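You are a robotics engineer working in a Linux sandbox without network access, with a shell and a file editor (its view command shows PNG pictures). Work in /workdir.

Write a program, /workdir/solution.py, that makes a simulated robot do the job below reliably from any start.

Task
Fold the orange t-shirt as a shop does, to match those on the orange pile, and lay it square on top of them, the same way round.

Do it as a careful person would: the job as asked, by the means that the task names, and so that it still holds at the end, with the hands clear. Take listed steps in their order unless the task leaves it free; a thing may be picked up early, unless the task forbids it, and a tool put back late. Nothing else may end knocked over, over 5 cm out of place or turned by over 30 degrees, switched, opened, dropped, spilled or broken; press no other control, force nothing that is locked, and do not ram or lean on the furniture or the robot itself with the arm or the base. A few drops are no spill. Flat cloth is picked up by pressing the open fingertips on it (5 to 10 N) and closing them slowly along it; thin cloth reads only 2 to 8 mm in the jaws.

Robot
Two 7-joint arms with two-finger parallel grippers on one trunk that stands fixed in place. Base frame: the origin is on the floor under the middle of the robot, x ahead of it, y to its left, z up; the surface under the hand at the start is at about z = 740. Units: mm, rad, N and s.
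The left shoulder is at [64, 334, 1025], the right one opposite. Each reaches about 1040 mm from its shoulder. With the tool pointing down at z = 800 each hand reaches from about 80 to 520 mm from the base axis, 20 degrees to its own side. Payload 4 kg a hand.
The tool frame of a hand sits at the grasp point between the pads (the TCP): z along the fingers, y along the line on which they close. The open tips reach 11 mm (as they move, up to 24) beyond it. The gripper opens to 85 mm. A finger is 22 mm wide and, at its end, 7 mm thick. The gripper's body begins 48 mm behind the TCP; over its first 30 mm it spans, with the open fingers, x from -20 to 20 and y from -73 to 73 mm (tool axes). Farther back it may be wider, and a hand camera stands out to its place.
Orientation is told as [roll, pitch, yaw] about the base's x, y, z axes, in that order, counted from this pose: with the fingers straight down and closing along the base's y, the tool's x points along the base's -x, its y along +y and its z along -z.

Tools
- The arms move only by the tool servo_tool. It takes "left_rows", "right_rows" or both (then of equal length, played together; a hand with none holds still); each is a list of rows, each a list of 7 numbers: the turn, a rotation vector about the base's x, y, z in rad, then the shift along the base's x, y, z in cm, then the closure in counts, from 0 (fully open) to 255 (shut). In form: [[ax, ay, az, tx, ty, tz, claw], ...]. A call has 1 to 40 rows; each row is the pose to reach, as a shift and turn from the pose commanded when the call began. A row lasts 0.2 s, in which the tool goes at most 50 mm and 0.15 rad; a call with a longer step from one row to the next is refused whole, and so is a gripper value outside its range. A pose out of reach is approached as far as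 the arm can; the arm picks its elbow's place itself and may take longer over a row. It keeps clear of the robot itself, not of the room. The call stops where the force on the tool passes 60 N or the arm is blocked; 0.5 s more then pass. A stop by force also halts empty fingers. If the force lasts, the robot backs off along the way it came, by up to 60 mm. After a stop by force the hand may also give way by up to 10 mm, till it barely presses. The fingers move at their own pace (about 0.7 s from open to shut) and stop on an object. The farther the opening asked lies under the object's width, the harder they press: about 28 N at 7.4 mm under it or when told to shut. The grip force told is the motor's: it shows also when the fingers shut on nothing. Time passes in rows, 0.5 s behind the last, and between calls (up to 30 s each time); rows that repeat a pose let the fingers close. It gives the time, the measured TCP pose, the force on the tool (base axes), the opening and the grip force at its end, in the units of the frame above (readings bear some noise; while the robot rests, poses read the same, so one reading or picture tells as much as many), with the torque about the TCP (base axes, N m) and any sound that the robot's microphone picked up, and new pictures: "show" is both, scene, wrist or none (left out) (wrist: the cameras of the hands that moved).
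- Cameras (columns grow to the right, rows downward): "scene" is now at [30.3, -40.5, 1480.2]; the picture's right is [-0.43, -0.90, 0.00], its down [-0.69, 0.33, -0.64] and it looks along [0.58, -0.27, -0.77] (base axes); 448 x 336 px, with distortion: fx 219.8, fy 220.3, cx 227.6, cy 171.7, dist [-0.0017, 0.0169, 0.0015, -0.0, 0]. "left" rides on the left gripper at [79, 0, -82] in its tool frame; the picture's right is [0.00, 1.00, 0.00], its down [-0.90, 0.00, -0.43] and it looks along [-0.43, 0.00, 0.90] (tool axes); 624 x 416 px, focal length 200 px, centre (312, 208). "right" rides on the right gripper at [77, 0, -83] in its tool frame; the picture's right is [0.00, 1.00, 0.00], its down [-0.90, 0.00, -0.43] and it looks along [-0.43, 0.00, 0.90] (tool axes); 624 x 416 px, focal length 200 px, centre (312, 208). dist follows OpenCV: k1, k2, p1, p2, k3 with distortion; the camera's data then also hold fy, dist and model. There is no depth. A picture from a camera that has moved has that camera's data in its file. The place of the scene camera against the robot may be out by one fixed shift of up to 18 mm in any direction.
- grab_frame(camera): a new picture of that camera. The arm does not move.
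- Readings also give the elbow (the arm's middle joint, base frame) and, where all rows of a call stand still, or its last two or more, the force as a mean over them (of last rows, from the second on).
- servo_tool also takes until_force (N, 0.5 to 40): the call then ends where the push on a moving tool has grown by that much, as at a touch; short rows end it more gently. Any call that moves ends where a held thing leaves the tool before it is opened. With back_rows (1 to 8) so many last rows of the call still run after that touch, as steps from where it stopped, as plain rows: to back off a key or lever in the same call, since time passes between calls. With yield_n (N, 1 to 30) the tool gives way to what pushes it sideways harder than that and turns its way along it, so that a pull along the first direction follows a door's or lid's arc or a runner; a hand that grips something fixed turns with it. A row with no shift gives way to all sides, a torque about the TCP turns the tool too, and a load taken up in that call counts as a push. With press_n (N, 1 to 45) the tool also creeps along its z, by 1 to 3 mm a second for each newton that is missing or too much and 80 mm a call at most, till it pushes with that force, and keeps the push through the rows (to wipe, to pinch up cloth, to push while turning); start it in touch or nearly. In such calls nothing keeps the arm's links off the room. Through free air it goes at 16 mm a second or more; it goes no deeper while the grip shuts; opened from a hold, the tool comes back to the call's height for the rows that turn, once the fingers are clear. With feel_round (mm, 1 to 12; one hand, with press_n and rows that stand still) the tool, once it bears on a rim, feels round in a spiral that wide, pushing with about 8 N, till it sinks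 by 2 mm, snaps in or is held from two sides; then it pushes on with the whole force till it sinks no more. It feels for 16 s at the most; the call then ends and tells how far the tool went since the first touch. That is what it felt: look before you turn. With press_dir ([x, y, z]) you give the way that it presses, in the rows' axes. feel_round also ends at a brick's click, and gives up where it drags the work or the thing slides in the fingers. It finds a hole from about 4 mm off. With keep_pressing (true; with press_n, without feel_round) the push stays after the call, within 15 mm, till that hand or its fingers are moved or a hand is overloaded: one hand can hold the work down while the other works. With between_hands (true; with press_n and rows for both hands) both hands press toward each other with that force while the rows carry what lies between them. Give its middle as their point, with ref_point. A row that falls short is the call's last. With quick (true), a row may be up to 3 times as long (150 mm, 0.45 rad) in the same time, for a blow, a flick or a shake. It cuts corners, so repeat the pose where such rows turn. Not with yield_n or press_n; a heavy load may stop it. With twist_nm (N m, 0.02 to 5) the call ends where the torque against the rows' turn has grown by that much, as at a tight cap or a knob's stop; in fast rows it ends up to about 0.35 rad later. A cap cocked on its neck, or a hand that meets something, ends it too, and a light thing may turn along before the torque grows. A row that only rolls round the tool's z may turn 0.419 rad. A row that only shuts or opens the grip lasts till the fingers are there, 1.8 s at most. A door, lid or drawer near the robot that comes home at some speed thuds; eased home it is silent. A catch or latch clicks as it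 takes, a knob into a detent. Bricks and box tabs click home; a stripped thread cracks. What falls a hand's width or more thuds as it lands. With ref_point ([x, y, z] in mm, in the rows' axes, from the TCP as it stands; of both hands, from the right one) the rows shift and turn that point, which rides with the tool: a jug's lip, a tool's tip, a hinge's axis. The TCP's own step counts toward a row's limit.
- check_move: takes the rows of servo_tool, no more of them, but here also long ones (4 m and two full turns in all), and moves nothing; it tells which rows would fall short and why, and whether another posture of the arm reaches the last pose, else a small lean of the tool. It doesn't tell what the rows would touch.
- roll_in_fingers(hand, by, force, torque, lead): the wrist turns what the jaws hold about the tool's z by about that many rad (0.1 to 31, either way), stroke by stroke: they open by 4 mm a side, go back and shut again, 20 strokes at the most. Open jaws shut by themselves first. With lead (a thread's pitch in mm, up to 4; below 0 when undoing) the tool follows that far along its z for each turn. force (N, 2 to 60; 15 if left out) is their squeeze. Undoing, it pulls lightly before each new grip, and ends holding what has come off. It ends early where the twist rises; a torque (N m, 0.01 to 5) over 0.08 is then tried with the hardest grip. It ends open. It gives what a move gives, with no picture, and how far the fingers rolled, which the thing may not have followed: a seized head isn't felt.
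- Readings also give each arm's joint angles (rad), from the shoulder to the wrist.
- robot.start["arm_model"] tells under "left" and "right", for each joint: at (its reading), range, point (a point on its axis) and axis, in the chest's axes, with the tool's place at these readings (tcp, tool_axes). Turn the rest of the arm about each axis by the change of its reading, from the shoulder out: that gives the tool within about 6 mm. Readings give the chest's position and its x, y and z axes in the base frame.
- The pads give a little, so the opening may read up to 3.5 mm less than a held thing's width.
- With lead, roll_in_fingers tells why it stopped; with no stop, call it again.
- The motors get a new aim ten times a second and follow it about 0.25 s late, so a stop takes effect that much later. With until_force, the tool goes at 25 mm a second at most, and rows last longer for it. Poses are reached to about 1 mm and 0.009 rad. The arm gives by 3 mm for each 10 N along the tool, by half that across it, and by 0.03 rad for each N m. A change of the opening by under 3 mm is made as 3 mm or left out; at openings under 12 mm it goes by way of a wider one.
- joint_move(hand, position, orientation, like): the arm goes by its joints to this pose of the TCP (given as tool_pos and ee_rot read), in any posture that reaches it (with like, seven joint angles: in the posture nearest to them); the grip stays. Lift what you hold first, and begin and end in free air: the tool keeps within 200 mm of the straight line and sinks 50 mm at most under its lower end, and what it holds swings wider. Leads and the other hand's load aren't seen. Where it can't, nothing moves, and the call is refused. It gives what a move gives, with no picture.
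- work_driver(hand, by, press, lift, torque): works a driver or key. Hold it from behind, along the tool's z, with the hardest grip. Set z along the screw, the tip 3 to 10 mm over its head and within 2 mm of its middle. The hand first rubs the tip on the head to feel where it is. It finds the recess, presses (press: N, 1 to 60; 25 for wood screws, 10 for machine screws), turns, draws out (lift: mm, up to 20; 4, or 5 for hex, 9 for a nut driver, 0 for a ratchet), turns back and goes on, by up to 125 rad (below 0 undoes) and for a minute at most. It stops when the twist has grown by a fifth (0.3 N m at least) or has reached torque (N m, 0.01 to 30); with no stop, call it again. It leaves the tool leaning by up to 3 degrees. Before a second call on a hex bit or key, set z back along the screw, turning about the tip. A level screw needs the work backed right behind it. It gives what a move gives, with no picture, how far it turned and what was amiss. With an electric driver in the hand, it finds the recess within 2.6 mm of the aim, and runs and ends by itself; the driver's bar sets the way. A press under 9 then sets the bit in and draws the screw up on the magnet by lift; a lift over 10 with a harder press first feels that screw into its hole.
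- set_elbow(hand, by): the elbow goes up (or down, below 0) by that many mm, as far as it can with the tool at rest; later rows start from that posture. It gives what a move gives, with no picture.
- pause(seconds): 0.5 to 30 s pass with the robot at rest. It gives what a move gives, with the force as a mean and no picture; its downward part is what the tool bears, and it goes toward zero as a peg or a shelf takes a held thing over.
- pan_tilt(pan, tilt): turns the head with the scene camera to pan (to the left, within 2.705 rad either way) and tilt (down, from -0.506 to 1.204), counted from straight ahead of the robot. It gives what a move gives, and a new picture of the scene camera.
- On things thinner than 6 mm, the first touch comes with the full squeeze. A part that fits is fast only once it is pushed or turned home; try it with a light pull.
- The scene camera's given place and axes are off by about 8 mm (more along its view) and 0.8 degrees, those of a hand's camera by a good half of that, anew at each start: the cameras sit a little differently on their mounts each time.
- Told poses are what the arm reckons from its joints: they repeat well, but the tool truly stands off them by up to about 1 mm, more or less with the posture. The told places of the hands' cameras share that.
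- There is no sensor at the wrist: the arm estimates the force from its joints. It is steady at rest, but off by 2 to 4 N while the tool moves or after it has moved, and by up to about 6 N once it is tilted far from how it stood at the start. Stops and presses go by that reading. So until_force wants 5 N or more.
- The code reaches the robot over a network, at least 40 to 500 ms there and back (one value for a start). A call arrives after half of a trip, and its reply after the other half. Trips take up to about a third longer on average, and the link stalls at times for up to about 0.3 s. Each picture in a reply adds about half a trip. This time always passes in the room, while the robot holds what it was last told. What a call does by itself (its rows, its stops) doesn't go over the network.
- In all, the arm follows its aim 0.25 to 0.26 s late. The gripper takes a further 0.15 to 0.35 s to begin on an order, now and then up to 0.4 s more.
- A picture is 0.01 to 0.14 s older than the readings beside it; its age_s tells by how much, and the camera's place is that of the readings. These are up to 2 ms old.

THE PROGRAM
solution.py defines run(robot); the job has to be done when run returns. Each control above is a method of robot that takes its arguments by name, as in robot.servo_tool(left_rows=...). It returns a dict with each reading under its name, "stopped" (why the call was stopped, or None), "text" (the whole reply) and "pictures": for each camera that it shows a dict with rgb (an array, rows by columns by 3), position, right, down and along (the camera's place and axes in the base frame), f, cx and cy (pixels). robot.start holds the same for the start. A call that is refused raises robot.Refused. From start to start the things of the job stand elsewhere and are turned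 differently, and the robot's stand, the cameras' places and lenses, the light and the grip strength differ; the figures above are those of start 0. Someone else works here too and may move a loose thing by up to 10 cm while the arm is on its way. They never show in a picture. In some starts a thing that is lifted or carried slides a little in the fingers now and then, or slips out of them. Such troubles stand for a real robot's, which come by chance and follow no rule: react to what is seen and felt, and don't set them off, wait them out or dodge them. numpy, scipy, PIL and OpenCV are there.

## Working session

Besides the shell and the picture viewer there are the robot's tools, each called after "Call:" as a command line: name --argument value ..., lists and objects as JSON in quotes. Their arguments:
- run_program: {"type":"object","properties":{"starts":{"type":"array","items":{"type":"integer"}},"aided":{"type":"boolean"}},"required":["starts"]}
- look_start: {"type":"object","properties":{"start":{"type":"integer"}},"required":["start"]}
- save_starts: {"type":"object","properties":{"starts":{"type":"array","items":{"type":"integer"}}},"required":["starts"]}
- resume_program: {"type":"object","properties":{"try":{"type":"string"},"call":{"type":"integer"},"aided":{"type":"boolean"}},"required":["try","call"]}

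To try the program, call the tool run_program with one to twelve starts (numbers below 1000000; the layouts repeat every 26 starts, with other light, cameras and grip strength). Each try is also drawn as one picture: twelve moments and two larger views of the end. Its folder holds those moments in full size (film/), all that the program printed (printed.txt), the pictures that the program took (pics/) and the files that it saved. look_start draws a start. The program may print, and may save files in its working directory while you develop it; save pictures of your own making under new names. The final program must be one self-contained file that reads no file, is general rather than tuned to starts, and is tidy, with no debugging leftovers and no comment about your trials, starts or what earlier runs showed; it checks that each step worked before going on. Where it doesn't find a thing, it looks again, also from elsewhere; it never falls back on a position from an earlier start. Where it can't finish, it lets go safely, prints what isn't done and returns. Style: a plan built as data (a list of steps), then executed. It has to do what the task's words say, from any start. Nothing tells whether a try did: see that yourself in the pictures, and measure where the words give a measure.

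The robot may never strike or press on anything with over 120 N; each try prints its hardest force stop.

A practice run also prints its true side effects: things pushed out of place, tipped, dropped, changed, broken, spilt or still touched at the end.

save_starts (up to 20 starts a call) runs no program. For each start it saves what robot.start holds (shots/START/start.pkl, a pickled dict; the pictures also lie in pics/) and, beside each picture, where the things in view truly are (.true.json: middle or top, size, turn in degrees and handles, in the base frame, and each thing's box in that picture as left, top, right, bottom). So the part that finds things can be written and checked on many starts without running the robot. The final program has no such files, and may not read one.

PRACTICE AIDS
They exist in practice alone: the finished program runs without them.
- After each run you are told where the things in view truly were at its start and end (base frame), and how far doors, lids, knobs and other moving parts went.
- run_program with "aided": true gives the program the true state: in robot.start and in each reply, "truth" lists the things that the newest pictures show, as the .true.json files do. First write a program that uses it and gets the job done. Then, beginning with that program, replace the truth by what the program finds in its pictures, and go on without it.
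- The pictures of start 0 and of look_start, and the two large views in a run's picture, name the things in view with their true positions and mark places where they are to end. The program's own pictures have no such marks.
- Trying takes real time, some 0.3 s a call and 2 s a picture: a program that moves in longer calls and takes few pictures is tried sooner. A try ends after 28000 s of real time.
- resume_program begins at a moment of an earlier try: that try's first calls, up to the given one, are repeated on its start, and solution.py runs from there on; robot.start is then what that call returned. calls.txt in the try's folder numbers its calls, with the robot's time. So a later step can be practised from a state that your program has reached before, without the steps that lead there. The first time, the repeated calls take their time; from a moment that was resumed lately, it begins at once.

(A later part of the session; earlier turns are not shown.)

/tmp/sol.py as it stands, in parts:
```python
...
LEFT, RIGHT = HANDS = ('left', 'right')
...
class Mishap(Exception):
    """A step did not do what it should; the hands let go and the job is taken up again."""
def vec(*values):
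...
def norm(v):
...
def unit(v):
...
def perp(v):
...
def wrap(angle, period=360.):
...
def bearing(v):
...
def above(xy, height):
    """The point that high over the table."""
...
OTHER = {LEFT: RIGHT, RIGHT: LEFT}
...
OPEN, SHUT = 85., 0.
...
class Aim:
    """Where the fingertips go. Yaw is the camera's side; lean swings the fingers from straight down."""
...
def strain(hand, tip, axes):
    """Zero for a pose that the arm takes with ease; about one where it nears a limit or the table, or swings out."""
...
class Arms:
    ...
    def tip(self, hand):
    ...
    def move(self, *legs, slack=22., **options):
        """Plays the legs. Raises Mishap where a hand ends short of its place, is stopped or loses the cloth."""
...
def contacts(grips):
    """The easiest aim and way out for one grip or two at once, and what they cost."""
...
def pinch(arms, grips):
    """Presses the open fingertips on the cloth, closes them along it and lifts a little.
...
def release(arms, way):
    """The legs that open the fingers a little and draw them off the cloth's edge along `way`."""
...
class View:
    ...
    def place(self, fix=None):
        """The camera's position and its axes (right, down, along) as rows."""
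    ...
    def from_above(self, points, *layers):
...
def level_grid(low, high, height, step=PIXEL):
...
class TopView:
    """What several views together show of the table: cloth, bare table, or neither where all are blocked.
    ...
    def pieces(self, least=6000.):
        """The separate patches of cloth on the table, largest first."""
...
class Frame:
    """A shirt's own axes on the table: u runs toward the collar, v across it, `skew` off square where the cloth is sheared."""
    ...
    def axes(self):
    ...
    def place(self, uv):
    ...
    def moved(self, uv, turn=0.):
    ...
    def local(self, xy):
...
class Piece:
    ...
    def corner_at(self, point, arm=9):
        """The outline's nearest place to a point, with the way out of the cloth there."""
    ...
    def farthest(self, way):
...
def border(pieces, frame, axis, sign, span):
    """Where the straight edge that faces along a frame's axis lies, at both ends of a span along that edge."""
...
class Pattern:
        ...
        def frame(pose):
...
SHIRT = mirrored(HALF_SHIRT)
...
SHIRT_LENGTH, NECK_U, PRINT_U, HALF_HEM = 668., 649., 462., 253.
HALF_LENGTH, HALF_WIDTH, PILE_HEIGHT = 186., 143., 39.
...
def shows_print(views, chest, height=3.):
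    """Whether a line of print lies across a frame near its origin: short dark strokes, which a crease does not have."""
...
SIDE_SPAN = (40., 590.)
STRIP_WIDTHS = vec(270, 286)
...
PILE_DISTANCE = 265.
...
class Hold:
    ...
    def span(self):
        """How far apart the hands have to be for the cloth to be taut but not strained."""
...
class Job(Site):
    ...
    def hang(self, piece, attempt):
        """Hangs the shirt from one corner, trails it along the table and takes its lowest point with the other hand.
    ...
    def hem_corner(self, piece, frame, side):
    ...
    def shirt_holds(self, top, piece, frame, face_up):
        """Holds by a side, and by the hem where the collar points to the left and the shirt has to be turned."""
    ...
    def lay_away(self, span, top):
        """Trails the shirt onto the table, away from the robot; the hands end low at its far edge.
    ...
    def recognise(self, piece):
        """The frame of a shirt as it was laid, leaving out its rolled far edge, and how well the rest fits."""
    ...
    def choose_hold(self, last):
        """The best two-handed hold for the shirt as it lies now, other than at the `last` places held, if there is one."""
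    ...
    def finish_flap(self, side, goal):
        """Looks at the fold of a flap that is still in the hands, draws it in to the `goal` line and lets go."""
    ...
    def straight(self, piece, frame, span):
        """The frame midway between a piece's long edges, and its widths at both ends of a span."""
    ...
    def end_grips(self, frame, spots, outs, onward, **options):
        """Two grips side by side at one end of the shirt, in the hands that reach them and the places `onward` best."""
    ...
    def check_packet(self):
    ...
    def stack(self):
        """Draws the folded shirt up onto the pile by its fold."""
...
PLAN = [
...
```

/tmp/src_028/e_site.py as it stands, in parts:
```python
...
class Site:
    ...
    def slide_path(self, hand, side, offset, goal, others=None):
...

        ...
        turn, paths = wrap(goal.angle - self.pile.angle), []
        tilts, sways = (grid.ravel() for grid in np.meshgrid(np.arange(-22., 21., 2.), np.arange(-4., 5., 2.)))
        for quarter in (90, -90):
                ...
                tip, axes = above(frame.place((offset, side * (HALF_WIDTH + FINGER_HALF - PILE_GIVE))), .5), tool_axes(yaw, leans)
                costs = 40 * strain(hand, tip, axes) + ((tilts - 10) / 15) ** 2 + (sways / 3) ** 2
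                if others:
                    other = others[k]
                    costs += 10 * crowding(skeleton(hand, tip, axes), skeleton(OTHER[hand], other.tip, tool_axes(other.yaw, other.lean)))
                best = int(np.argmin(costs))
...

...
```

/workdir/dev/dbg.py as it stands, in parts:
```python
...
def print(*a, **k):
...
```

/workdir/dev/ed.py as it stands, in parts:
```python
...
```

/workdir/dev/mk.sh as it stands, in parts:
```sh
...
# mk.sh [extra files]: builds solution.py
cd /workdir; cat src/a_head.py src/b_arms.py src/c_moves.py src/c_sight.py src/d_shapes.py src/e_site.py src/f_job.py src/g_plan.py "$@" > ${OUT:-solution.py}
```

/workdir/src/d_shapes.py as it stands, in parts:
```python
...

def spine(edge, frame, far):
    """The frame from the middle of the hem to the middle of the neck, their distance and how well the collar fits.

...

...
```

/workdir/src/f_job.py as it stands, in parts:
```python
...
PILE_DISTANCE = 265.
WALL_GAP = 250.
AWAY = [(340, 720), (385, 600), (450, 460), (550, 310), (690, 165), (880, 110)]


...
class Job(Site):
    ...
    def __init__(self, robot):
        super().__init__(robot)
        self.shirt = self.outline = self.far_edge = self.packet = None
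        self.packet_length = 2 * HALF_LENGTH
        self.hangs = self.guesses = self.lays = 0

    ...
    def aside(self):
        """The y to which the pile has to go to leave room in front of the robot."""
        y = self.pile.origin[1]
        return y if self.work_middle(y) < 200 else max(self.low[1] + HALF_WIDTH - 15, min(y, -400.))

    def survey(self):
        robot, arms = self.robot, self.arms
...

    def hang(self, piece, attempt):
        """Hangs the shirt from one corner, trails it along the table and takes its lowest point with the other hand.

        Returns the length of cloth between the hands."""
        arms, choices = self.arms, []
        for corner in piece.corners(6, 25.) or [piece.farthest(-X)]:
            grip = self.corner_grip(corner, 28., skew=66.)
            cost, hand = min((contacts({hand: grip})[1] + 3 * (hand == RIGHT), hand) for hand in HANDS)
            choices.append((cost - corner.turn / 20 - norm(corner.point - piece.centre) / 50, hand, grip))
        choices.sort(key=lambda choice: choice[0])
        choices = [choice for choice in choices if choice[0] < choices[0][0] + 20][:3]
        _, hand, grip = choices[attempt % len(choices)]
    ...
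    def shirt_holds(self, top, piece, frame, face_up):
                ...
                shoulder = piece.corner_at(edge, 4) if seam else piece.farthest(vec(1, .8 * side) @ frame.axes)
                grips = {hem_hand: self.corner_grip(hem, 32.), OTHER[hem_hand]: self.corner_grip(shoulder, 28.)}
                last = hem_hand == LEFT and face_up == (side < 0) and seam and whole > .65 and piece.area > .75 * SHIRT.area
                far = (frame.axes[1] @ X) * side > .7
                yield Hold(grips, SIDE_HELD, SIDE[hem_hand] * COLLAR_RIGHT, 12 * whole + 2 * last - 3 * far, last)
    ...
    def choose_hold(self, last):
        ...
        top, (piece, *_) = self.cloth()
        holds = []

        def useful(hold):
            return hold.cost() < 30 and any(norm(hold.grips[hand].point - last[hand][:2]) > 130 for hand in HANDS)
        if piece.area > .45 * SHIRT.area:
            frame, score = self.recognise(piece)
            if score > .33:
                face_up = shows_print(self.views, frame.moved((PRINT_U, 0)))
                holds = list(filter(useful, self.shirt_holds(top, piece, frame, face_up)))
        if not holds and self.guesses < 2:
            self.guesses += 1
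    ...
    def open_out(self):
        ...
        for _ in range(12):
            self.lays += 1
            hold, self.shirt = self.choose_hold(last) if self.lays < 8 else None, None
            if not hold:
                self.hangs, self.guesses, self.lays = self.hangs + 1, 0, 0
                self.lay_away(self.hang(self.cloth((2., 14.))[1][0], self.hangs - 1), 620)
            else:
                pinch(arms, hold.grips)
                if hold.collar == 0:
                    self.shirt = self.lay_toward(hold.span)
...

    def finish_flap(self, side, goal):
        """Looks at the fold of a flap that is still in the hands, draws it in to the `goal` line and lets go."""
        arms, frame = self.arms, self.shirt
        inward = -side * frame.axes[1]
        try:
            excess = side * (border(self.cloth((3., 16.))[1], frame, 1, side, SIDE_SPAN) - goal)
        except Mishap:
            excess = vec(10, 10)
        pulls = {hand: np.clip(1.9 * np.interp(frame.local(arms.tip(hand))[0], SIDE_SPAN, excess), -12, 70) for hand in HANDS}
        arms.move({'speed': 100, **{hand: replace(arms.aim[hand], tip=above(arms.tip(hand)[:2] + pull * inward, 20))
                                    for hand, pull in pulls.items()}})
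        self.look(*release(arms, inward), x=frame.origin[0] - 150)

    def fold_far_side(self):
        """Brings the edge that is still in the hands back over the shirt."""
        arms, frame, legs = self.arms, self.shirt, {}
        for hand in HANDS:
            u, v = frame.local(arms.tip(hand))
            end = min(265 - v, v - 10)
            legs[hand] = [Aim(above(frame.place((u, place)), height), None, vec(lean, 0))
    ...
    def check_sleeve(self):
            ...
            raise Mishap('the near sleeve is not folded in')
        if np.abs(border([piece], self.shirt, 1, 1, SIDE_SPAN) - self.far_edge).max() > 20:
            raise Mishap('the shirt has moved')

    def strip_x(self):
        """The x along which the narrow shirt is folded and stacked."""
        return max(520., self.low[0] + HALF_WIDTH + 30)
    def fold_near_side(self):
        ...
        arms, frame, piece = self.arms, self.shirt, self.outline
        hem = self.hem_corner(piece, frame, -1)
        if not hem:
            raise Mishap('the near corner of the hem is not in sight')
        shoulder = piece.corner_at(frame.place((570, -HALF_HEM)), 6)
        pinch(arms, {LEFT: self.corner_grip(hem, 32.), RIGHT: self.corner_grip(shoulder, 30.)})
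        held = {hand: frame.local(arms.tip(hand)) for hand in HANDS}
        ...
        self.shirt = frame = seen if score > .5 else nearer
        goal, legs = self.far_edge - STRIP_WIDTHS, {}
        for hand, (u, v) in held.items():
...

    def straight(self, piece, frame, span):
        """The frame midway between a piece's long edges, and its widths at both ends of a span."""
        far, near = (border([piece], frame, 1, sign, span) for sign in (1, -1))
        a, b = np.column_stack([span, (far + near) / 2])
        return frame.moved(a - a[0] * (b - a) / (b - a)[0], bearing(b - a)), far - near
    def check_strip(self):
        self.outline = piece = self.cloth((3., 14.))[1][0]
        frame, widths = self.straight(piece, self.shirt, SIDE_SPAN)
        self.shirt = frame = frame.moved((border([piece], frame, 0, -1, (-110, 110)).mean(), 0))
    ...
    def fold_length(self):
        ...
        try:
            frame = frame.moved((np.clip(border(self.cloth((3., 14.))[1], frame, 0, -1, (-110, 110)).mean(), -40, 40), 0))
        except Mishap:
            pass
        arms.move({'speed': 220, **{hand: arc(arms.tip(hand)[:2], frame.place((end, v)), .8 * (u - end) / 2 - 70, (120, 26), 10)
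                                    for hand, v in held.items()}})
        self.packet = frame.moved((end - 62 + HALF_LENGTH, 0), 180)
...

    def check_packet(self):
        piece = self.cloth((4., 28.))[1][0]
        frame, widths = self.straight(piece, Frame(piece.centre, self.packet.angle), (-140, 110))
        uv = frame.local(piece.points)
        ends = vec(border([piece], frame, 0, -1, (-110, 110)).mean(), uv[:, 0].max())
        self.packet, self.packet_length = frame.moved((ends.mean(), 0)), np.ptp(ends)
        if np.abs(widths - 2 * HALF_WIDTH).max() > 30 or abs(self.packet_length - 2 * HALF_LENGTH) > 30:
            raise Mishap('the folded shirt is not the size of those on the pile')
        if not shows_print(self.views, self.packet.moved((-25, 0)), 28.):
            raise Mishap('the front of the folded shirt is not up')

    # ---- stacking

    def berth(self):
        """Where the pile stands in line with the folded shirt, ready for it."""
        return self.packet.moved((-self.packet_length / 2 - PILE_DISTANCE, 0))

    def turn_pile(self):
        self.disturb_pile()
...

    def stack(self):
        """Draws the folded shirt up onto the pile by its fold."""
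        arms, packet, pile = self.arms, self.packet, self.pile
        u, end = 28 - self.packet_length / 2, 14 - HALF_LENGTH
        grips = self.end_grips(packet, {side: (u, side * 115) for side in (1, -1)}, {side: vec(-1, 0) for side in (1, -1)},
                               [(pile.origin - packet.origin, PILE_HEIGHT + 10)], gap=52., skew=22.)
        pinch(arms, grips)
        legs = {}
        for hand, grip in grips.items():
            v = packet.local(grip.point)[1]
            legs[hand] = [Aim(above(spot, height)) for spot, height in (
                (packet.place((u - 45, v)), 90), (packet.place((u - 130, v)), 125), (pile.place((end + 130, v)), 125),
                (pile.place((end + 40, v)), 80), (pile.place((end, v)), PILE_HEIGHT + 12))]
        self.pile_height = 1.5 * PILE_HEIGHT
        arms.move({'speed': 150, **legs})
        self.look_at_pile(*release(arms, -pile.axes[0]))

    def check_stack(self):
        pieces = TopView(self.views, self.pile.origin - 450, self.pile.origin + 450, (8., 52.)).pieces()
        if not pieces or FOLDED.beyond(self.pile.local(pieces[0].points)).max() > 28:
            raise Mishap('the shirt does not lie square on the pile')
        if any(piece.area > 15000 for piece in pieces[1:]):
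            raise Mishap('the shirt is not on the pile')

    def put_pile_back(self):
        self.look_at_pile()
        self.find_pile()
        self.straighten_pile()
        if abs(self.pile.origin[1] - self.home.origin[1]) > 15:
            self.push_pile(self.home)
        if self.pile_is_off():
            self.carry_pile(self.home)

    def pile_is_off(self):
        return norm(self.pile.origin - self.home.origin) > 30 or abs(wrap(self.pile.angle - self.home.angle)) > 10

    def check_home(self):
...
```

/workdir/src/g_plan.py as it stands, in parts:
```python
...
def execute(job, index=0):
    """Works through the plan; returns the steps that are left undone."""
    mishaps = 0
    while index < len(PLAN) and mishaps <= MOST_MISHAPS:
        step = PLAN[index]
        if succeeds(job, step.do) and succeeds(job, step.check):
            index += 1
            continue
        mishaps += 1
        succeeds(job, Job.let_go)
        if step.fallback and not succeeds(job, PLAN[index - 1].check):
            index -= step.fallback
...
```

```bash
cd /workdir; cat > /tmp/tw2.py <<'E'
import sys; sys.path.insert(0,'/workdir/dev')
from tv import *
from scipy.spatial.transform import Rotation as Rot
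rows=[]
for run in sorted(os.listdir('/workdir/runs')):
    if run[:3] not in('026','027','028'): continue
    R=records(run); N=names(run); D={x[0]:x[3] for x in R}; fx=fixes(run); prev=None; pin=None
    for k in sorted(N):
        r=D.get(k)
        if r is None or 'refused' in r: continue
        if N[k].endswith('lay_away/lift'): pin=None if 'hang' in N[k-1] else D[k-1]
        if 'hang' in N[k]: prev=None
        if r.get('pictures') and N[k] in('open_out/look','finish_flap/look') and shirt(r):
            T=shirt(r); H=np.array(T['own_corners'])[:2,:2]; c=np.array(T['centre'][:2])
            P=m.TopView(views(run,r,fx),c-600,c+600,(3.,)).pieces()
            if not P: continue
            P=min(P,key=lambda p:m.norm(p.centre-c))
            near=H[np.argmin(H[:,0])]; sg=np.sign(near[1]-T['neck'][1]); cor=P.farthest(np.array([-1,sg*1.])).point
            t=m.norm(cor-near); u=m.unit(np.array(T['neck'][:2])-H.mean(0))
            if pin and prev and prev[3]>.55 and t<130:
                h=min(m.HANDS,key=lambda h:m.norm(np.array(pin[h+'_tool_pos'][:2])-prev[1]))
                ax=Rot.from_euler('xyz',pin[h+'_ee_rot']).as_matrix()@m.FINGERS_DOWN; tip=np.array(pin[h+'_tool_pos'])+24*ax[:,2]
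                ang=abs(m.wrap(m.bearing(ax[:2,1])-m.bearing(prev[2]),180)); d=tip[:2]-prev[1]
                if m.norm(d)<50: rows.append((ang,abs(d@m.perp(prev[2])),d@prev[2],prev[0],t,pin[h+'_finger_gap']))
            prev=(t,cor,u,T['lies_open']); pin=None
for r in sorted(rows): print('sweep %2.0f off-side %2.0f off-hem %2.0f  twist %3.0f -> %3.0f (%+3.0f) gap %.1f'%(r[0],r[1],r[2],r[3],r[4],r[4]-r[3],r[5]))
E
python /tmp/tw2.py
```

```text
sweep 28 off-side 18 off-hem 27  twist  15 ->  33 (+18) gap 3.6
sweep 29 off-side 20 off-hem 25  twist  29 ->   6 (-23) gap 2.4
sweep 31 off-side 22 off-hem 24  twist  24 ->  45 (+20) gap 2.8
sweep 33 off-side 19 off-hem 27  twist   4 ->   5 ( +2) gap 3.5
sweep 34 off-side 27 off-hem 19  twist  21 ->  26 ( +5) gap 2.5
sweep 36 off-side 23 off-hem 22  twist   2 ->  29 (+26) gap 2.4
sweep 36 off-side 22 off-hem 25  twist   3 ->  17 (+13) gap 3.2
sweep 36 off-side 23 off-hem 21  twist  17 ->  21 ( +5) gap 2.4
sweep 36 off-side 20 off-hem 26  twist   3 ->  17 (+14) gap 3.2
sweep 36 off-side 25 off-hem 19  twist  15 ->  14 ( -1) gap 4.8
sweep 36 off-side 24 off-hem 23  twist  17 ->  37 (+20) gap 2.9
sweep 36 off-side 20 off-hem 22  twist  32 ->   5 (-27) gap 2.0
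sweep 37 off-side 19 off-hem 24  twist   9 ->  20 (+11) gap 2.7
sweep 37 off-side 17 off-hem 27  twist  14 ->  15 ( +2) gap 2.5
sweep 38 off-side 21 off-hem 23  twist  18 ->  38 (+20) gap 2.3
sweep 38 off-side 17 off-hem 28  twist  14 ->  23 (+10) gap 3.5
sweep 38 off-side 27 off-hem 21  twist   6 ->  19 (+13) gap 2.8
sweep 39 off-side 18 off-hem 28  twist  23 ->  15 ( -9) gap 3.2
sweep 39 off-side 22 off-hem 24  twist  19 ->  31 (+12) gap 4.0
sweep 39 off-side 17 off-hem 28  twist  95 -> 110 (+16) gap 2.9
sweep 39 off-side 25 off-hem 21  twist  14 ->   3 (-10) gap 2.9
sweep 40 off-side 19 off-hem 24  twist  38 ->  41 ( +3) gap 3.4
sweep 40 off-side 23 off-hem 23  twist  33 ->  44 (+11) gap 2.8
sweep 40 off-side 23 off-hem 22  twist  11 ->  14 ( +3) gap 2.1
sweep 40 off-side 20 off-hem 24  twist  12 ->  17 ( +5) gap 2.7
sweep 40 off-side 19 off-hem 26  twist   1 ->  15 (+14) gap 3.1
sweep 40 off-side 23 off-hem 23  twist  15 ->  19 ( +4) gap 3.2
sweep 40 off-side 22 off-hem 24  twist   5 ->  29 (+23) gap 3.5
sweep 40 off-side 21 off-hem 24  twist   4 ->   7 ( +2) gap 2.9
sweep 41 off-side 21 off-hem 24  twist   6 ->  12 ( +7) gap 2.4
sweep 41 off-side 24 off-hem 20  twist  28 ->  11 (-18) gap 2.8
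sweep 41 off-side 21 off-hem 24  twist   4 ->   5 ( +1) gap 2.8
sweep 41 off-side 17 off-hem 27  twist   5 ->  16 (+11) gap 1.9
sweep 41 off-side 21 off-hem 25  twist  13 ->   3 (-10) gap 3.5
sweep 42 off-side 17 off-hem 26  twist  71 ->  79 ( +8) gap 2.5
sweep 42 off-side 20 off-hem 24  twist  13 ->   3 ( -9) gap 3.2
sweep 42 off-side 22 off-hem 25  twist  51 ->  71 (+20) gap 2.9
sweep 42 off-side 22 off-hem 25  twist 106 ->  95 (-11) gap 3.6
sweep 42 off-side 22 off-hem 24  twist  37 ->  51 (+14) gap 3.2
sweep 43 off-side 22 off-hem 24  twist  16 ->  24 ( +8) gap 2.9
sweep 43 off-side 21 off-hem 23  twist   2 ->  20 (+18) gap 3.9
sweep 43 off-side 21 off-hem 24  twist  31 ->  43 (+12) gap 2.4
sweep 44 off-side 22 off-hem 23  twist  15 ->   5 (-10) gap 2.3
sweep 45 off-side 20 off-hem 25  twist  20 ->  25 ( +4) gap 2.4
sweep 45 off-side 24 off-hem 24  twist  23 ->   2 (-21) gap 2.9
sweep 48 off-side 17 off-hem 28  twist 110 -> 121 (+10) gap 2.5
sweep 50 off-side 25 off-hem 21  twist   5 ->   3 ( -2) gap 3.6
sweep 52 off-side 23 off-hem 22  twist  46 ->  81 (+35) gap 3.0
sweep 53 off-side 23 off-hem 25  twist  78 ->  94 (+17) gap 3.4
sweep 56 off-side  7 off-hem 47  twist  31 ->   7 (-24) gap 2.8
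sweep 56 off-side 29 off-hem 16  twist  24 ->  14 (-11) gap 4.3
sweep 57 off-side 27 off-hem 17  twist  34 ->  24 ( -9) gap 2.8
sweep 66 off-side 21 off-hem 18  twist   1 ->  15 (+13) gap 4.1
sweep 83 off-side 31 off-hem  6  twist   7 ->  21 (+14) gap 2.5
```

```bash
cd /workdir; for n in 29 2 46 25; do awk '/== step 3/{f++} /== step [0-24-9]/{if(f)exit} f' runs/028_start$n/log.txt | grep -v '\. fit\|shows\|fullness' | cut -c1-125 | head -12; done; python - <<'E'
import sys; sys.path.insert(0,'/workdir/dev')
from tv import *
ims=[]
for run,ks in(('028_start29',(28,30)),('028_start2',(28,30)),('028_start9',(30,)),('028_start5',(47,)),('028_start30',(49,69))):
    R=records(run); N=names(run)
    for k in ks:
        k=min((n for n in N if [x for x in R if x[0]==n][0][3].get('pictures')),key=lambda n:abs(n-k)); ims.append(top(run,k,R))
sheet(ims,4)
E
```

```text
== step 3 fold in the far side after call 27
 28 [1025|104.8] _run_code/fold_far_side     l[892, 404, 788] F2 g2.9 r[894, -147, 789] F0 g2.2  pic
      T [[534, 438, 743], [901, 406, 782], [818, -126, 745], [432, -94, 745]] neck [781, -207, 742] open 0.8 top 788.0
      . border [161, 161] 
 29 [1054|107.0] fold_far_side/finish_flap   l[843, 404, 780] F1 g2.9 r[860, -147, 780] F1 g2.2  
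 30 [1098|111.7] finish_flap/look            l[630, 380, 1150] F1 g85.3 r[629, -179, 1150] F2 g85.3  pic
      T [[534, 438, 743], [855, 428, 758], [817, -124, 747], [432, -94, 745]] neck [781, -207, 742] open 0.79 top 780.0
      . spine (Fr(779,439,-90.0) 646 0.809) 
      . border [161, 160] 
setback: the far side is not folded in straight
 31 [1100|113.2] _run_code/let_go            l[630, 380, 1150] F1 g85.3 r[629, -179, 1150] F1 g85.3  
 32 [1102|114.4] let_go/look                 l[536, 380, 1151] F1 g85.3 r[535, -179, 1150] F1 g85.3  pic
== step 3 fold in the far side after call 27
 28 [1181|109.7] _run_code/fold_far_side     l[821, 368, 790] F3 g3.2 r[784, -186, 789] F1 g2.4  pic
      T [[473, 401, 754], [829, 368, 785], [807, -178, 745], [393, -122, 741]] neck [701, -262, 742] open 0.8 top 785.0
      . border [165, 161] 
 29 [1205|111.2] fold_far_side/finish_flap   l[764, 370, 782] F3 g3.2 r[752, -185, 782] F1 g2.4  
 30 [1245|115.4] finish_flap/look            l[571, 339, 1150] F1 g84.8 r[570, -222, 1150] F1 g85.2  pic
      T [[473, 401, 754], [764, 387, 760], [805, -177, 745], [393, -122, 741]] neck [700, -262, 742] open 0.75 top 773.0
      . spine (Fr(725,391,-92.1) 653 0.869) 
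      . border [145, 143] 
== step 3 fold in the far side after call 26
 27 [1195|115.1] _run_code/fold_far_side     l[798, 219, 790] F2 g2.3 r[776, -348, 791] F4 g2.0  pic
      T [[471, 248, 750], [803, 222, 774], [808, -327, 747], [409, -263, 741]] neck [692, -406, 742] open 0.77 top 784.0
      . border [150, 151] 
 28 [1223|116.9] fold_far_side/finish_flap   l[770, 220, 783] F2 g2.3 r[761, -348, 782] F2 g2.0  
 29 [1281|121.3] finish_flap/look            l[558, 186, 1150] F1 g84.6 r[558, -374, 1150] F3 g85.0  pic
      T [[471, 248, 750], [758, 237, 755], [796, -327, 754], [409, -263, 741]] neck [691, -406, 742] open 0.75 top 770.0
      . spine (Fr(713,245,-92.0) 652 0.831) 
      . border [144, 153] 
== step 3 fold in the far side after call 29
 30 [1262|121.0] _run_code/fold_far_side     l[833, 378, 789] F2 g2.9 r[795, -188, 788] F1 g2.5  pic
      T [[486, 412, 745], [840, 378, 766], [791, -168, 745], [407, -104, 741]] neck [705, -253, 742] open 0.8 top 783.0
      . border [162, 162] 
 31 [1297|122.7] fold_far_side/finish_flap   l[781, 379, 782] F1 g2.9 r[759, -187, 780] F2 g2.5  
 32 [1356|126.5] finish_flap/look            l[576, 342, 1151] F2 g85.1 r[575, -219, 1150] F1 g84.7  pic
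      T [[486, 412, 745], [781, 393, 752], [786, -169, 745], [407, -104, 741]] neck [703, -255, 742] open 0.76 top 782.0
      . spine (Fr(729,404,-92.2) 658 0.815) 
      . border [143, 157] 
```

View /tmp/m.png

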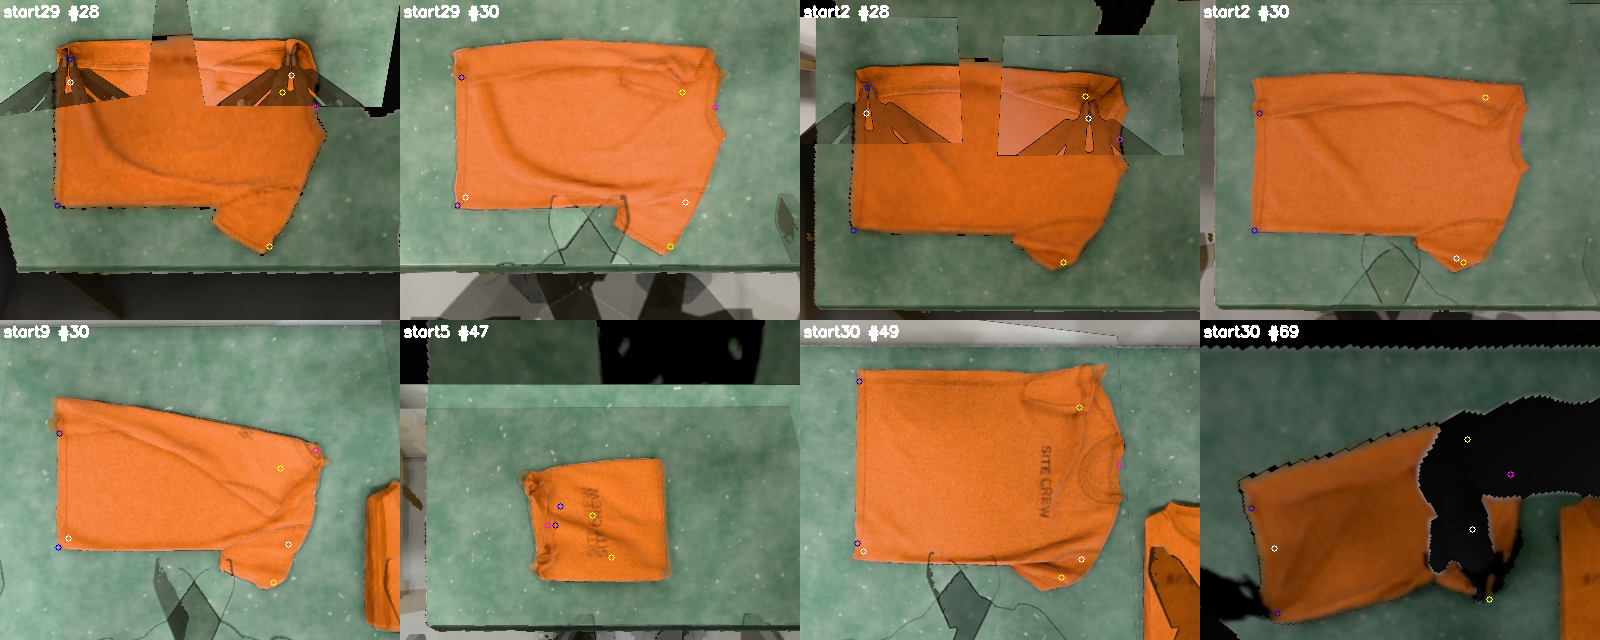

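```bash
cd /workdir; cat > /tmp/u.py <<'E'
import sys; sys.path.insert(0,'/workdir/dev')
from onpile import *
from scipy import ndimage
from drift import state
def find_collar(view, frame, height, step=1.5):
    low=np.array([20.,-170.]); uv=m.level_grid(low,(230,170),height,step); grid=np.dstack([frame.place(uv[...,:2]),uv[...,2]])
    _,shade,cloth=view.from_above(grid,np.log(view.rgb[...,:2].sum(-1)+5),view.cloth)
    inner=ndimage.minimum_filter(cloth,7)>.9
    uu,uv_,vv=(ndimage.gaussian_filter(shade,1.6,o)*inner for o in((2,0),(1,1),(0,2)))
    cap=3*np.median(np.abs(uu+vv)[inner])
    best=None; S=[]
    angs=np.radians(np.linspace(-75,75,31)); du,dv=np.meshgrid(np.arange(110,200,step),np.arange(-80,80,step),indexing='ij')
    ridges=[ndimage.maximum_filter(np.clip(uu*np.cos(a)**2-2*uv_*np.cos(a)*np.sin(a)+vv*np.sin(a)**2,-cap,2*cap)/cap,3) for a in angs]
    for a_,b_ in((85,80),(85,72),(75,78),(92,76)):
      for sh in(-.12,0,.12):
        sc=0
        for a,r in zip(angs,ridges):
            pu=-a_*np.cos(a); pv=b_*np.sin(a)*(1-.12*np.cos(a))+sh*pu
            sc=sc+ndimage.map_coordinates(r,[(du+pu-low[0])/step,(dv+pv-low[1])/step],order=0)
        S.append(sc/len(angs))
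    S=np.array(S); i=np.unravel_index(np.argmax(S),S.shape); Z=S.max(0); far=np.hypot(du-du[i[1:]],dv-dv[i[1:]])>25
    return np.array([du[i[1:]],dv[i[1:]]]),S[i],Z[far].max(),i[0]
for run in sorted(os.listdir('/workdir/runs')):
    if run[:3] not in('027','028'): continue
    R=records(run); N=names(run); L=open(f'/workdir/runs/{run}/log.txt').read().split('\n'); on=False; ks=[]
    for l in L:
        if l.startswith('== step'): on='draw the shirt' in l
        g=re.match(r' *(\d+) \[',l)
        if on and g and l.endswith('pic'): ks.append(int(g.group(1))); on=False
    for k in ks:
        r=[x for x in R if x[0]==k][0][3]; T=shirt(r)
        k0=max(n for n in (int(re.findall(r'(\d+)\.pkl',p)[0]) for p in glob.glob(f'/workdir/runs/{run}/state_*.pkl')) if n<k); f=state(run,k0)[1]['pile']
        V=[v for v in views(run,r) if v.name=='right'][0]; p,s,s2,i=find_collar(V,f,47.)
        print('%-12s'%run,k,'found',p.round(),'true',f.local(T['neck']).round(),'err',(p-f.local(T['neck'])).round(),'score %.2f next %.2f'%(s,s2),i)
E
python /tmp/u.py
```

```text
027_start0   98 found [174.  20.] true [189.  24.] err [-15.  -3.] score 1.02 next 0.64 8
027_start12  75 found [178.  -2.] true [189.  14.] err [-11. -16.] score 0.23 next 0.19 8
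027_start13  59 found [112. -10.] true [172. -23.] err [-61.  14.] score 0.71 next 0.61 8
027_start17  72 found [198.   8.] true [193.  16.] err [ 5. -8.] score 0.71 next 0.63 8
027_start19  76 found [176.  40.] true [178.  50.] err [ -2. -10.] score 0.92 next 0.55 7
027_start20  74 found [160. -47.] true [174. -33.] err [-14. -14.] score 0.62 next 0.50 7
027_start21  77 found [168. -17.] true [180.  -5.] err [-12. -12.] score 0.64 next 0.45 8
027_start6   79 found [170.   7.] true [175.  16.] err [-5. -9.] score 1.13 next 0.76 7
027_start8   70 found [116. -56.] true [208.  -8.] err [-92. -48.] score 0.92 next 0.86 4
028_start1   64 found [128. -22.] true [140. -24.] err [-12.   3.] score 0.69 next 0.59 8
028_start11  94 found [155.  30.] true [167.  48.] err [-12. -18.] score 0.71 next 0.65 7
028_start14  63 found [146.  60.] true [160.  57.] err [-14.   3.] score 0.59 next 0.42 8
028_start15  64 found [138. -36.] true [148. -19.] err [-10. -18.] score 0.65 next 0.59 6
028_start2   66 found [160.  10.] true [164.  11.] err [-5. -1.] score 0.67 next 0.36 1
028_start25  67 found [150.  32.] true [158.  39.] err [-8. -6.] score 0.56 next 0.46 8
028_start43  103 found [166.  18.] true [173.  27.] err [-8. -9.] score 0.57 next 0.31 2
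028_start46  72 found [160.  14.] true [166.  21.] err [-6. -7.] score 0.51 next 0.44 8
028_start5   117 found [155.   8.] true [175.  12.] err [-20.  -3.] score 0.81 next 0.59 8
028_start9   83 found [164.  13.] true [155.  40.] err [  9. -27.] score 0.80 next 0.79 9
```

```bash
cd /workdir; python - <<'E'
import sys; sys.path.insert(0,'dev')
from ed import edit
edit('d_shapes',[
("""def spine(edge, frame, far):""",'''def find_collar(view, frame, height, step=1.25):
    """Where in a frame the neck of a folded shirt lies, going by the curved seam of its collar, and how clearly it shows."""
    low = vec(20, -170)
    uv = level_grid(low, (230, 170), height, step)
    _, shade, cloth = view.from_above(np.dstack([frame.place(uv[..., :2]), uv[..., 2]]), np.log(view.rgb[..., :2].sum(-1) + 5), view.cloth)
    inner = ndimage.minimum_filter(cloth, 7) > .9
    along, mixed, across = (ndimage.gaussian_filter(shade, 1.6, order) * inner for order in ((2, 0), (1, 1), (0, 2)))
    cap = 3 * np.median(np.abs(along + across)[inner]) if inner.any() else 1.
    necks = level_grid((115, -80), (210, 80), 0., step)[..., :2]
    shapes, scores = list(itertools.product((78., 88.), (72., 80.), (-.1, 0., .1))), 0.
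    for angle in np.radians(np.linspace(-75, 75, 31)):
        c, s = math.cos(angle), math.sin(angle)
        ridge = ndimage.maximum_filter(np.clip((along * c * c - 2 * mixed * c * s + across * s * s) / cap, -1, 2), 3)
        seams = np.array([necks + (-10 - depth * c, width * s * (1 - .12 * c) - tilt * depth * c) for depth, width, tilt in shapes])
        scores = scores + ndimage.map_coordinates(ridge, np.moveaxis((seams - low) / step, -1, 0), order=0) / 31
    best = np.unravel_index(np.argmax(scores), scores.shape)
    return necks[best[1:]], float(scores[best])


def spine(edge, frame, far):'''),
])
edit('e_site',[
("""                costs = 40 * strain(hand, tip, axes) + ((tilts - 10) / 15) ** 2 + (sways / 3) ** 2
""","""                costs = 40 * strain(hand, tip, axes) + ((tilts - 10) / 15) ** 2 + (sways / 3) ** 2
                if share in (0, 1):
                    costs += 40 * strain(hand, tip + np.append(side * 40 * frame.axes[1], 70), axes)
"""),
("np.arange(-22., 21., 2.)","np.arange(-28., 21., 2.)"),
])
edit('f_job',[
("WALL_GAP = 250.\n","WALL_GAP = 250.\nFOLD_DEPTH, PULL_PER_LEAN = 34., .3\n"),
("""        self.shirt = self.outline = self.far_edge = self.packet = None
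        self.packet_length = 2 * HALF_LENGTH
""","""        self.shirt = self.outline = self.far_edge = self.packet = self.fold_edge = None
"""),
(("        y = self.pile.origin[1]\n        return y if self.work_middle","    def survey"),
"""        y, farthest = self.pile.origin[1], min(200., self.high[1] - 100 - SHIRT_LENGTH / 2) - SHIRT_LENGTH / 2 - 50 - HALF_WIDTH
        return y if y < farthest else max(self.low[1] + HALF_WIDTH - 15, farthest - 70)

"""),
# hang
("""    def hang(self, piece, attempt):
        \"\"\"Hangs the shirt from one corner, trails it along the table and takes its lowest point with the other hand.

        Returns the length of cloth between the hands.\"\"\"
        arms, choices = self.arms, []
        for corner in piece.corners(6, 25.) or [piece.farthest(-X)]:
            grip = self.corner_grip(corner, 28., skew=66.)
            cost, hand = min((contacts({hand: grip})[1] + 3 * (hand == RIGHT), hand) for hand in HANDS)
""","""    def hang(self, piece, attempt):
        \"\"\"Hangs the shirt from one corner, trails it along the table and takes its lowest point with the other hand.

        A shirt that is recognised is hung from a sleeve, which takes the twist out of its body.
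        Returns the length of cloth between the hands.\"\"\"
        arms, choices, corners = self.arms, [], piece.corners(6, 25.) or [piece.farthest(-X)]
        sleeves = [corner for corner in corners if self.shirt and self.shirt.local(corner.point)[0] > 360]
        for corner in sleeves or corners:
            grip = self.corner_grip(corner, 28., skew=66.)
            cost, hand = min((contacts({hand: grip})[1] + 3 * (hand == (LEFT if sleeves else RIGHT)), hand) for hand in HANDS)
"""),
("""                grips = {hem_hand: self.corner_grip(hem, 32.), OTHER[hem_hand]: self.corner_grip(shoulder, 28.)}
                last = hem_hand == LEFT and face_up == (side < 0) and seam and whole > .65 and piece.area > .75 * SHIRT.area
""","""                flat = whole > .65 and piece.area > .75 * SHIRT.area
                if flat:
                    hem = replace(hem, out=unit(hem.out - frame.axes[0]))
                grips = {hem_hand: self.corner_grip(hem, 32.), OTHER[hem_hand]: self.corner_grip(shoulder, 28.)}
                last = hem_hand == LEFT and face_up == (side < 0) and seam and flat
"""),
("""        holds = []

        def useful""","""        holds = []

        def useful"""),
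("""        if piece.area > .45 * SHIRT.area:
            frame, score = self.recognise(piece)
            if score > .33:
                face_up = shows_print(self.views, frame.moved((PRINT_U, 0)))
                holds = list(filter(useful, self.shirt_holds(top, piece, frame, face_up)))
""","""        frame, score = self.recognise(piece) if piece.area > .45 * SHIRT.area else (None, 0.)
        self.shirt = frame if score > .33 else None
        if self.shirt:
            face_up = shows_print(self.views, frame.moved((PRINT_U, 0)))
            holds = list(filter(useful, self.shirt_holds(top, piece, frame, face_up)))
"""),
("""            self.lays += 1
            hold, self.shirt = self.choose_hold(last) if self.lays < 8 else None, None
            if not hold:
                self.hangs, self.guesses, self.lays = self.hangs + 1, 0, 0
                self.lay_away(self.hang(self.cloth((2., 14.))[1][0], self.hangs - 1), 620)
            else:
                pinch(arms, hold.grips)
""","""            hold = self.choose_hold(last)
            if not hold or self.lays > (6 if hold.last else 4):
                self.hangs, self.guesses, self.lays = self.hangs + 1, 0, 0
                length, self.shirt = self.hang(self.cloth((2., 14.))[1][0], 0 if self.shirt else self.hangs - 1), None
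                self.lay_away(length, 620)
            else:
                self.lays, self.shirt = self.lays + 1, None
                pinch(arms, hold.grips)
"""),
(("    def finish_flap","    def fold_far_side"),'''    def finish_flap(self, side, goal):
        """Looks at the fold of a flap that is still in the hands, draws it in to the `goal` line and lets go."""
        arms, frame = self.arms, self.shirt
        inward = -side * frame.axes[1]
        for turn in range(3):
            try:
                excess = side * (border(self.cloth((3., 16.))[1], frame, 1, side, SIDE_SPAN) - goal)
            except Mishap:
                excess = vec(10, 10) * (turn == 0)
            if turn and excess.max() < 5:
                break
            pulls = {hand: np.clip(1.9 * np.interp(frame.local(arms.tip(hand))[0], SIDE_SPAN, excess), -8, 70) for hand in HANDS}
            self.keep(arms.move({'speed': 100, **{hand: replace(arms.aim[hand], tip=above(arms.tip(hand)[:2] + pull * inward, 20))
                                                  for hand, pull in pulls.items()}}, {'rows': 1}, show='both'))
        self.look(*release(arms, inward), x=frame.origin[0] - 150)

'''),
("end = min(265 - v, v - 10)","end = min(250 - v, v - 10)"),
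("""        if np.abs(border([piece], self.shirt, 1, 1, SIDE_SPAN) - self.far_edge).max() > 20:
            raise Mishap('the shirt has moved')
""","""        if np.abs(border([piece], self.shirt, 1, 1, SIDE_SPAN) - self.far_edge).max() > 20:
            raise Mishap('the shirt has moved')
        if not self.hem_corner(piece, self.shirt, -1):
            raise Mishap('the near corner of the hem is not in sight')
"""),
("""        hem = self.hem_corner(piece, frame, -1)
        if not hem:
            raise Mishap('the near corner of the hem is not in sight')
        shoulder = piece.corner_at(frame.place((570, -HALF_HEM)), 6)
""","""        hem, shoulder = self.hem_corner(piece, frame, -1), piece.corner_at(frame.place((570, -HALF_HEM)), 6)
"""),
("goal, legs = self.far_edge - STRIP_WIDTHS, {}","goal, legs = vec(self.far_edge[0] - STRIP_WIDTHS[0], -STRIP_WIDTHS[1] / 2), {}"),
("""    def straight(self, piece, frame, span):
        \"\"\"The frame midway between a piece's long edges, and its widths at both ends of a span.\"\"\"
        far, near = (border([piece], frame, 1, sign, span) for sign in (1, -1))
""","""    def straight(self, pieces, frame, span):
        \"\"\"The frame midway between the shirt's long edges, and its widths at both ends of a span.\"\"\"
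        far, near = (border(pieces, frame, 1, sign, span) for sign in (1, -1))
"""),
("self.straight(piece, self.shirt, SIDE_SPAN)","self.straight([piece], self.shirt, SIDE_SPAN)"),
("""        try:
            frame = frame.moved((np.clip(border(self.cloth((3., 14.))[1], frame, 0, -1, (-110, 110)).mean(), -40, 40), 0))
        except Mishap:
            pass
""","""        try:
            pieces = self.cloth((3., 14.))[1]
            frame = frame.moved((np.clip(border(pieces, frame, 0, -1, (-110, 110)).mean(), -40, 40), 0))
            seen = self.straight(pieces, frame, (30., 330.))[0]
            if draw > 60 and norm(seen.origin - frame.origin) < 35 and abs(seen.angle - frame.angle) < 6:
                frame = seen
        except Mishap:
            pass
"""),
(("    def check_packet","    def turn_pile"),'''    def check_packet(self):
        """The collar may still be tucked under and make it short; being drawn along brings that out."""
        piece = self.cloth((4., 28.))[1][0]
        frame, widths = self.straight([piece], Frame(piece.centre, self.packet.angle), (-140, 110))
        fold = border([piece], frame, 0, -1, (-115, 115))
        self.packet, self.fold_edge = frame.moved((fold.mean() + HALF_LENGTH, 0)), fold - fold.mean() - HALF_LENGTH
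        if np.abs(widths - 2 * HALF_WIDTH).max() > 30 or not -55 < self.packet.local(piece.points)[:, 0].max() - HALF_LENGTH < 25:
            raise Mishap('the folded shirt is not the size of those on the pile')
        if not shows_print(self.views, self.packet.moved((-25, 0)), 28.):
            raise Mishap('the front of the folded shirt is not up')

    # ---- stacking

    def berth(self):
        """Where the pile stands in line with the folded shirt, ready for it."""
        return self.packet.moved((-HALF_LENGTH - PILE_DISTANCE, 0))

'''),
(("    def stack(self)","    def put_pile_back"),'''    def stack(self):
        """Draws the folded shirt up onto the pile by its fold. A hand that leans takes up cloth, so it stops short."""
        arms, packet, pile = self.arms, self.packet, self.pile
        spots = {side: (edge + FOLD_DEPTH, side * 115) for side, edge in zip((-1, 1), self.fold_edge)}
        pinch(arms, self.end_grips(packet, spots, {side: vec(-1, 0) for side in spots},
                                   [(pile.origin - packet.origin, PILE_HEIGHT + 10)], gap=FOLD_DEPTH + 24, skew=0.))
        legs, ends = {}, {}
        for hand in HANDS:
            u, v = packet.local(arms.tip(hand))
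            ends[hand] = end = vec(u - spots[np.sign(v)][0] + FOLD_DEPTH - 15 - HALF_LENGTH, v)
            legs[hand] = [Aim(above(packet.place((u - 45, v)), 90))] + [
                Aim(above(pile.place(end + (ahead, 0)), height)) for ahead, height in ((320, 125), (130, 125), (55, 85))]
        self.pile_height = 1.5 * PILE_HEIGHT
        arms.move({'speed': 150, **legs})
        leans = {hand: arms.aim[hand].lean for hand in HANDS}
        arms.move({'speed': 100, **{hand: Aim(above(pile.place(ends[hand] - (PULL_PER_LEAN * lean @ pile.axes[0], 0)), PILE_HEIGHT + 12),
                                              None, lean) for hand, lean in leans.items()}})
        self.look_at_pile(*release(arms, -pile.axes[0]))

    def neck_on_pile(self):
        """Looks closely at the collar of the shirt on the pile; returns where its neck lies in the pile's frame."""
        spot = self.pile.place((90, 0)) - 45 * X
        views = self.keep(self.arms.move({RIGHT: Aim(above(spot, 190), 0., vec(25, 0), gap=OPEN)}, {'rows': 2}, show='wrist', slack=60.))
        return find_collar(views[0], self.pile, PILE_HEIGHT + 9)[0]

    def check_stack(self):
        overhead = [view for view in self.views if view.name == RIGHT]
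        pieces = TopView(overhead, self.pile.origin - 450, self.pile.origin + 450, (PILE_HEIGHT + 12,)).pieces()
        if not pieces or (np.abs(self.pile.local(pieces[0].points)) - (HALF_LENGTH, HALF_WIDTH)).max() > 23:
            raise Mishap('the shirt does not lie square on the pile')
        if any(piece.area > 15000 for piece in pieces[1:]):
            raise Mishap('the shirt is not on the pile')
        if np.abs(self.neck_on_pile() - (168, 0)).max() > 25:
            raise Mishap('the collar is not over that of the pile')

'''),
])
edit('g_plan',[
("""    mishaps = 0
""","""    mishaps = in_a_row = 0
"""),
("""            index += 1
            continue
        mishaps += 1
""","""            index, in_a_row = index + 1, 0
            continue
        mishaps, in_a_row = mishaps + 1, in_a_row + 1
"""),
("if step.fallback and not succeeds(job, PLAN[index - 1].check):","if step.fallback and (in_a_row > 2 or not succeeds(job, PLAN[index - 1].check)):"),
])
E
grep -n "packet_length" src/*.py dev/*.py | head; grep -n "def grip" -A16 src/e_site.py | grep -n "linspace"
```

```text
10:75-        for turn in np.linspace(-skew, skew, 2 * round(skew / 22) + 1):
```

```bash
cd /workdir; ls; wc -l src/*; ls dev; ls runs 2>/dev/null | tail -20
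```

```text
dev
pics
runs
shots
solution.py
src
start0
   58 src/a_head.py
  300 src/b_arms.py
   90 src/c_moves.py
  161 src/c_sight.py
  214 src/d_shapes.py
  169 src/e_site.py
  544 src/f_job.py
   58 src/g_plan.py
 1594 total
base.py
chk.py
dbg.py
drift.py
e1.py
e2.py
e3.py
e4.py
e5.py
e5h.py
ed.py
final.py
go.sh
kin.py
lk.py
looks024.pkl
mk.sh
mock.py
mont.py
mv.py
off.py
old.py
onpile.py
opt1.py
opt2.py
piles.py
prims.py
rect.py
rep.py
stage.py
stk.py
study.py
t1.py
t2.py
top.py
tv.py
twist.py
027_start19
027_start20
027_start21
027_start3
027_start4
027_start6
027_start7
027_start8
028_start1
028_start11
028_start14
028_start15
028_start2
028_start25
028_start29
028_start30
028_start43
028_start46
028_start5
028_start9
```

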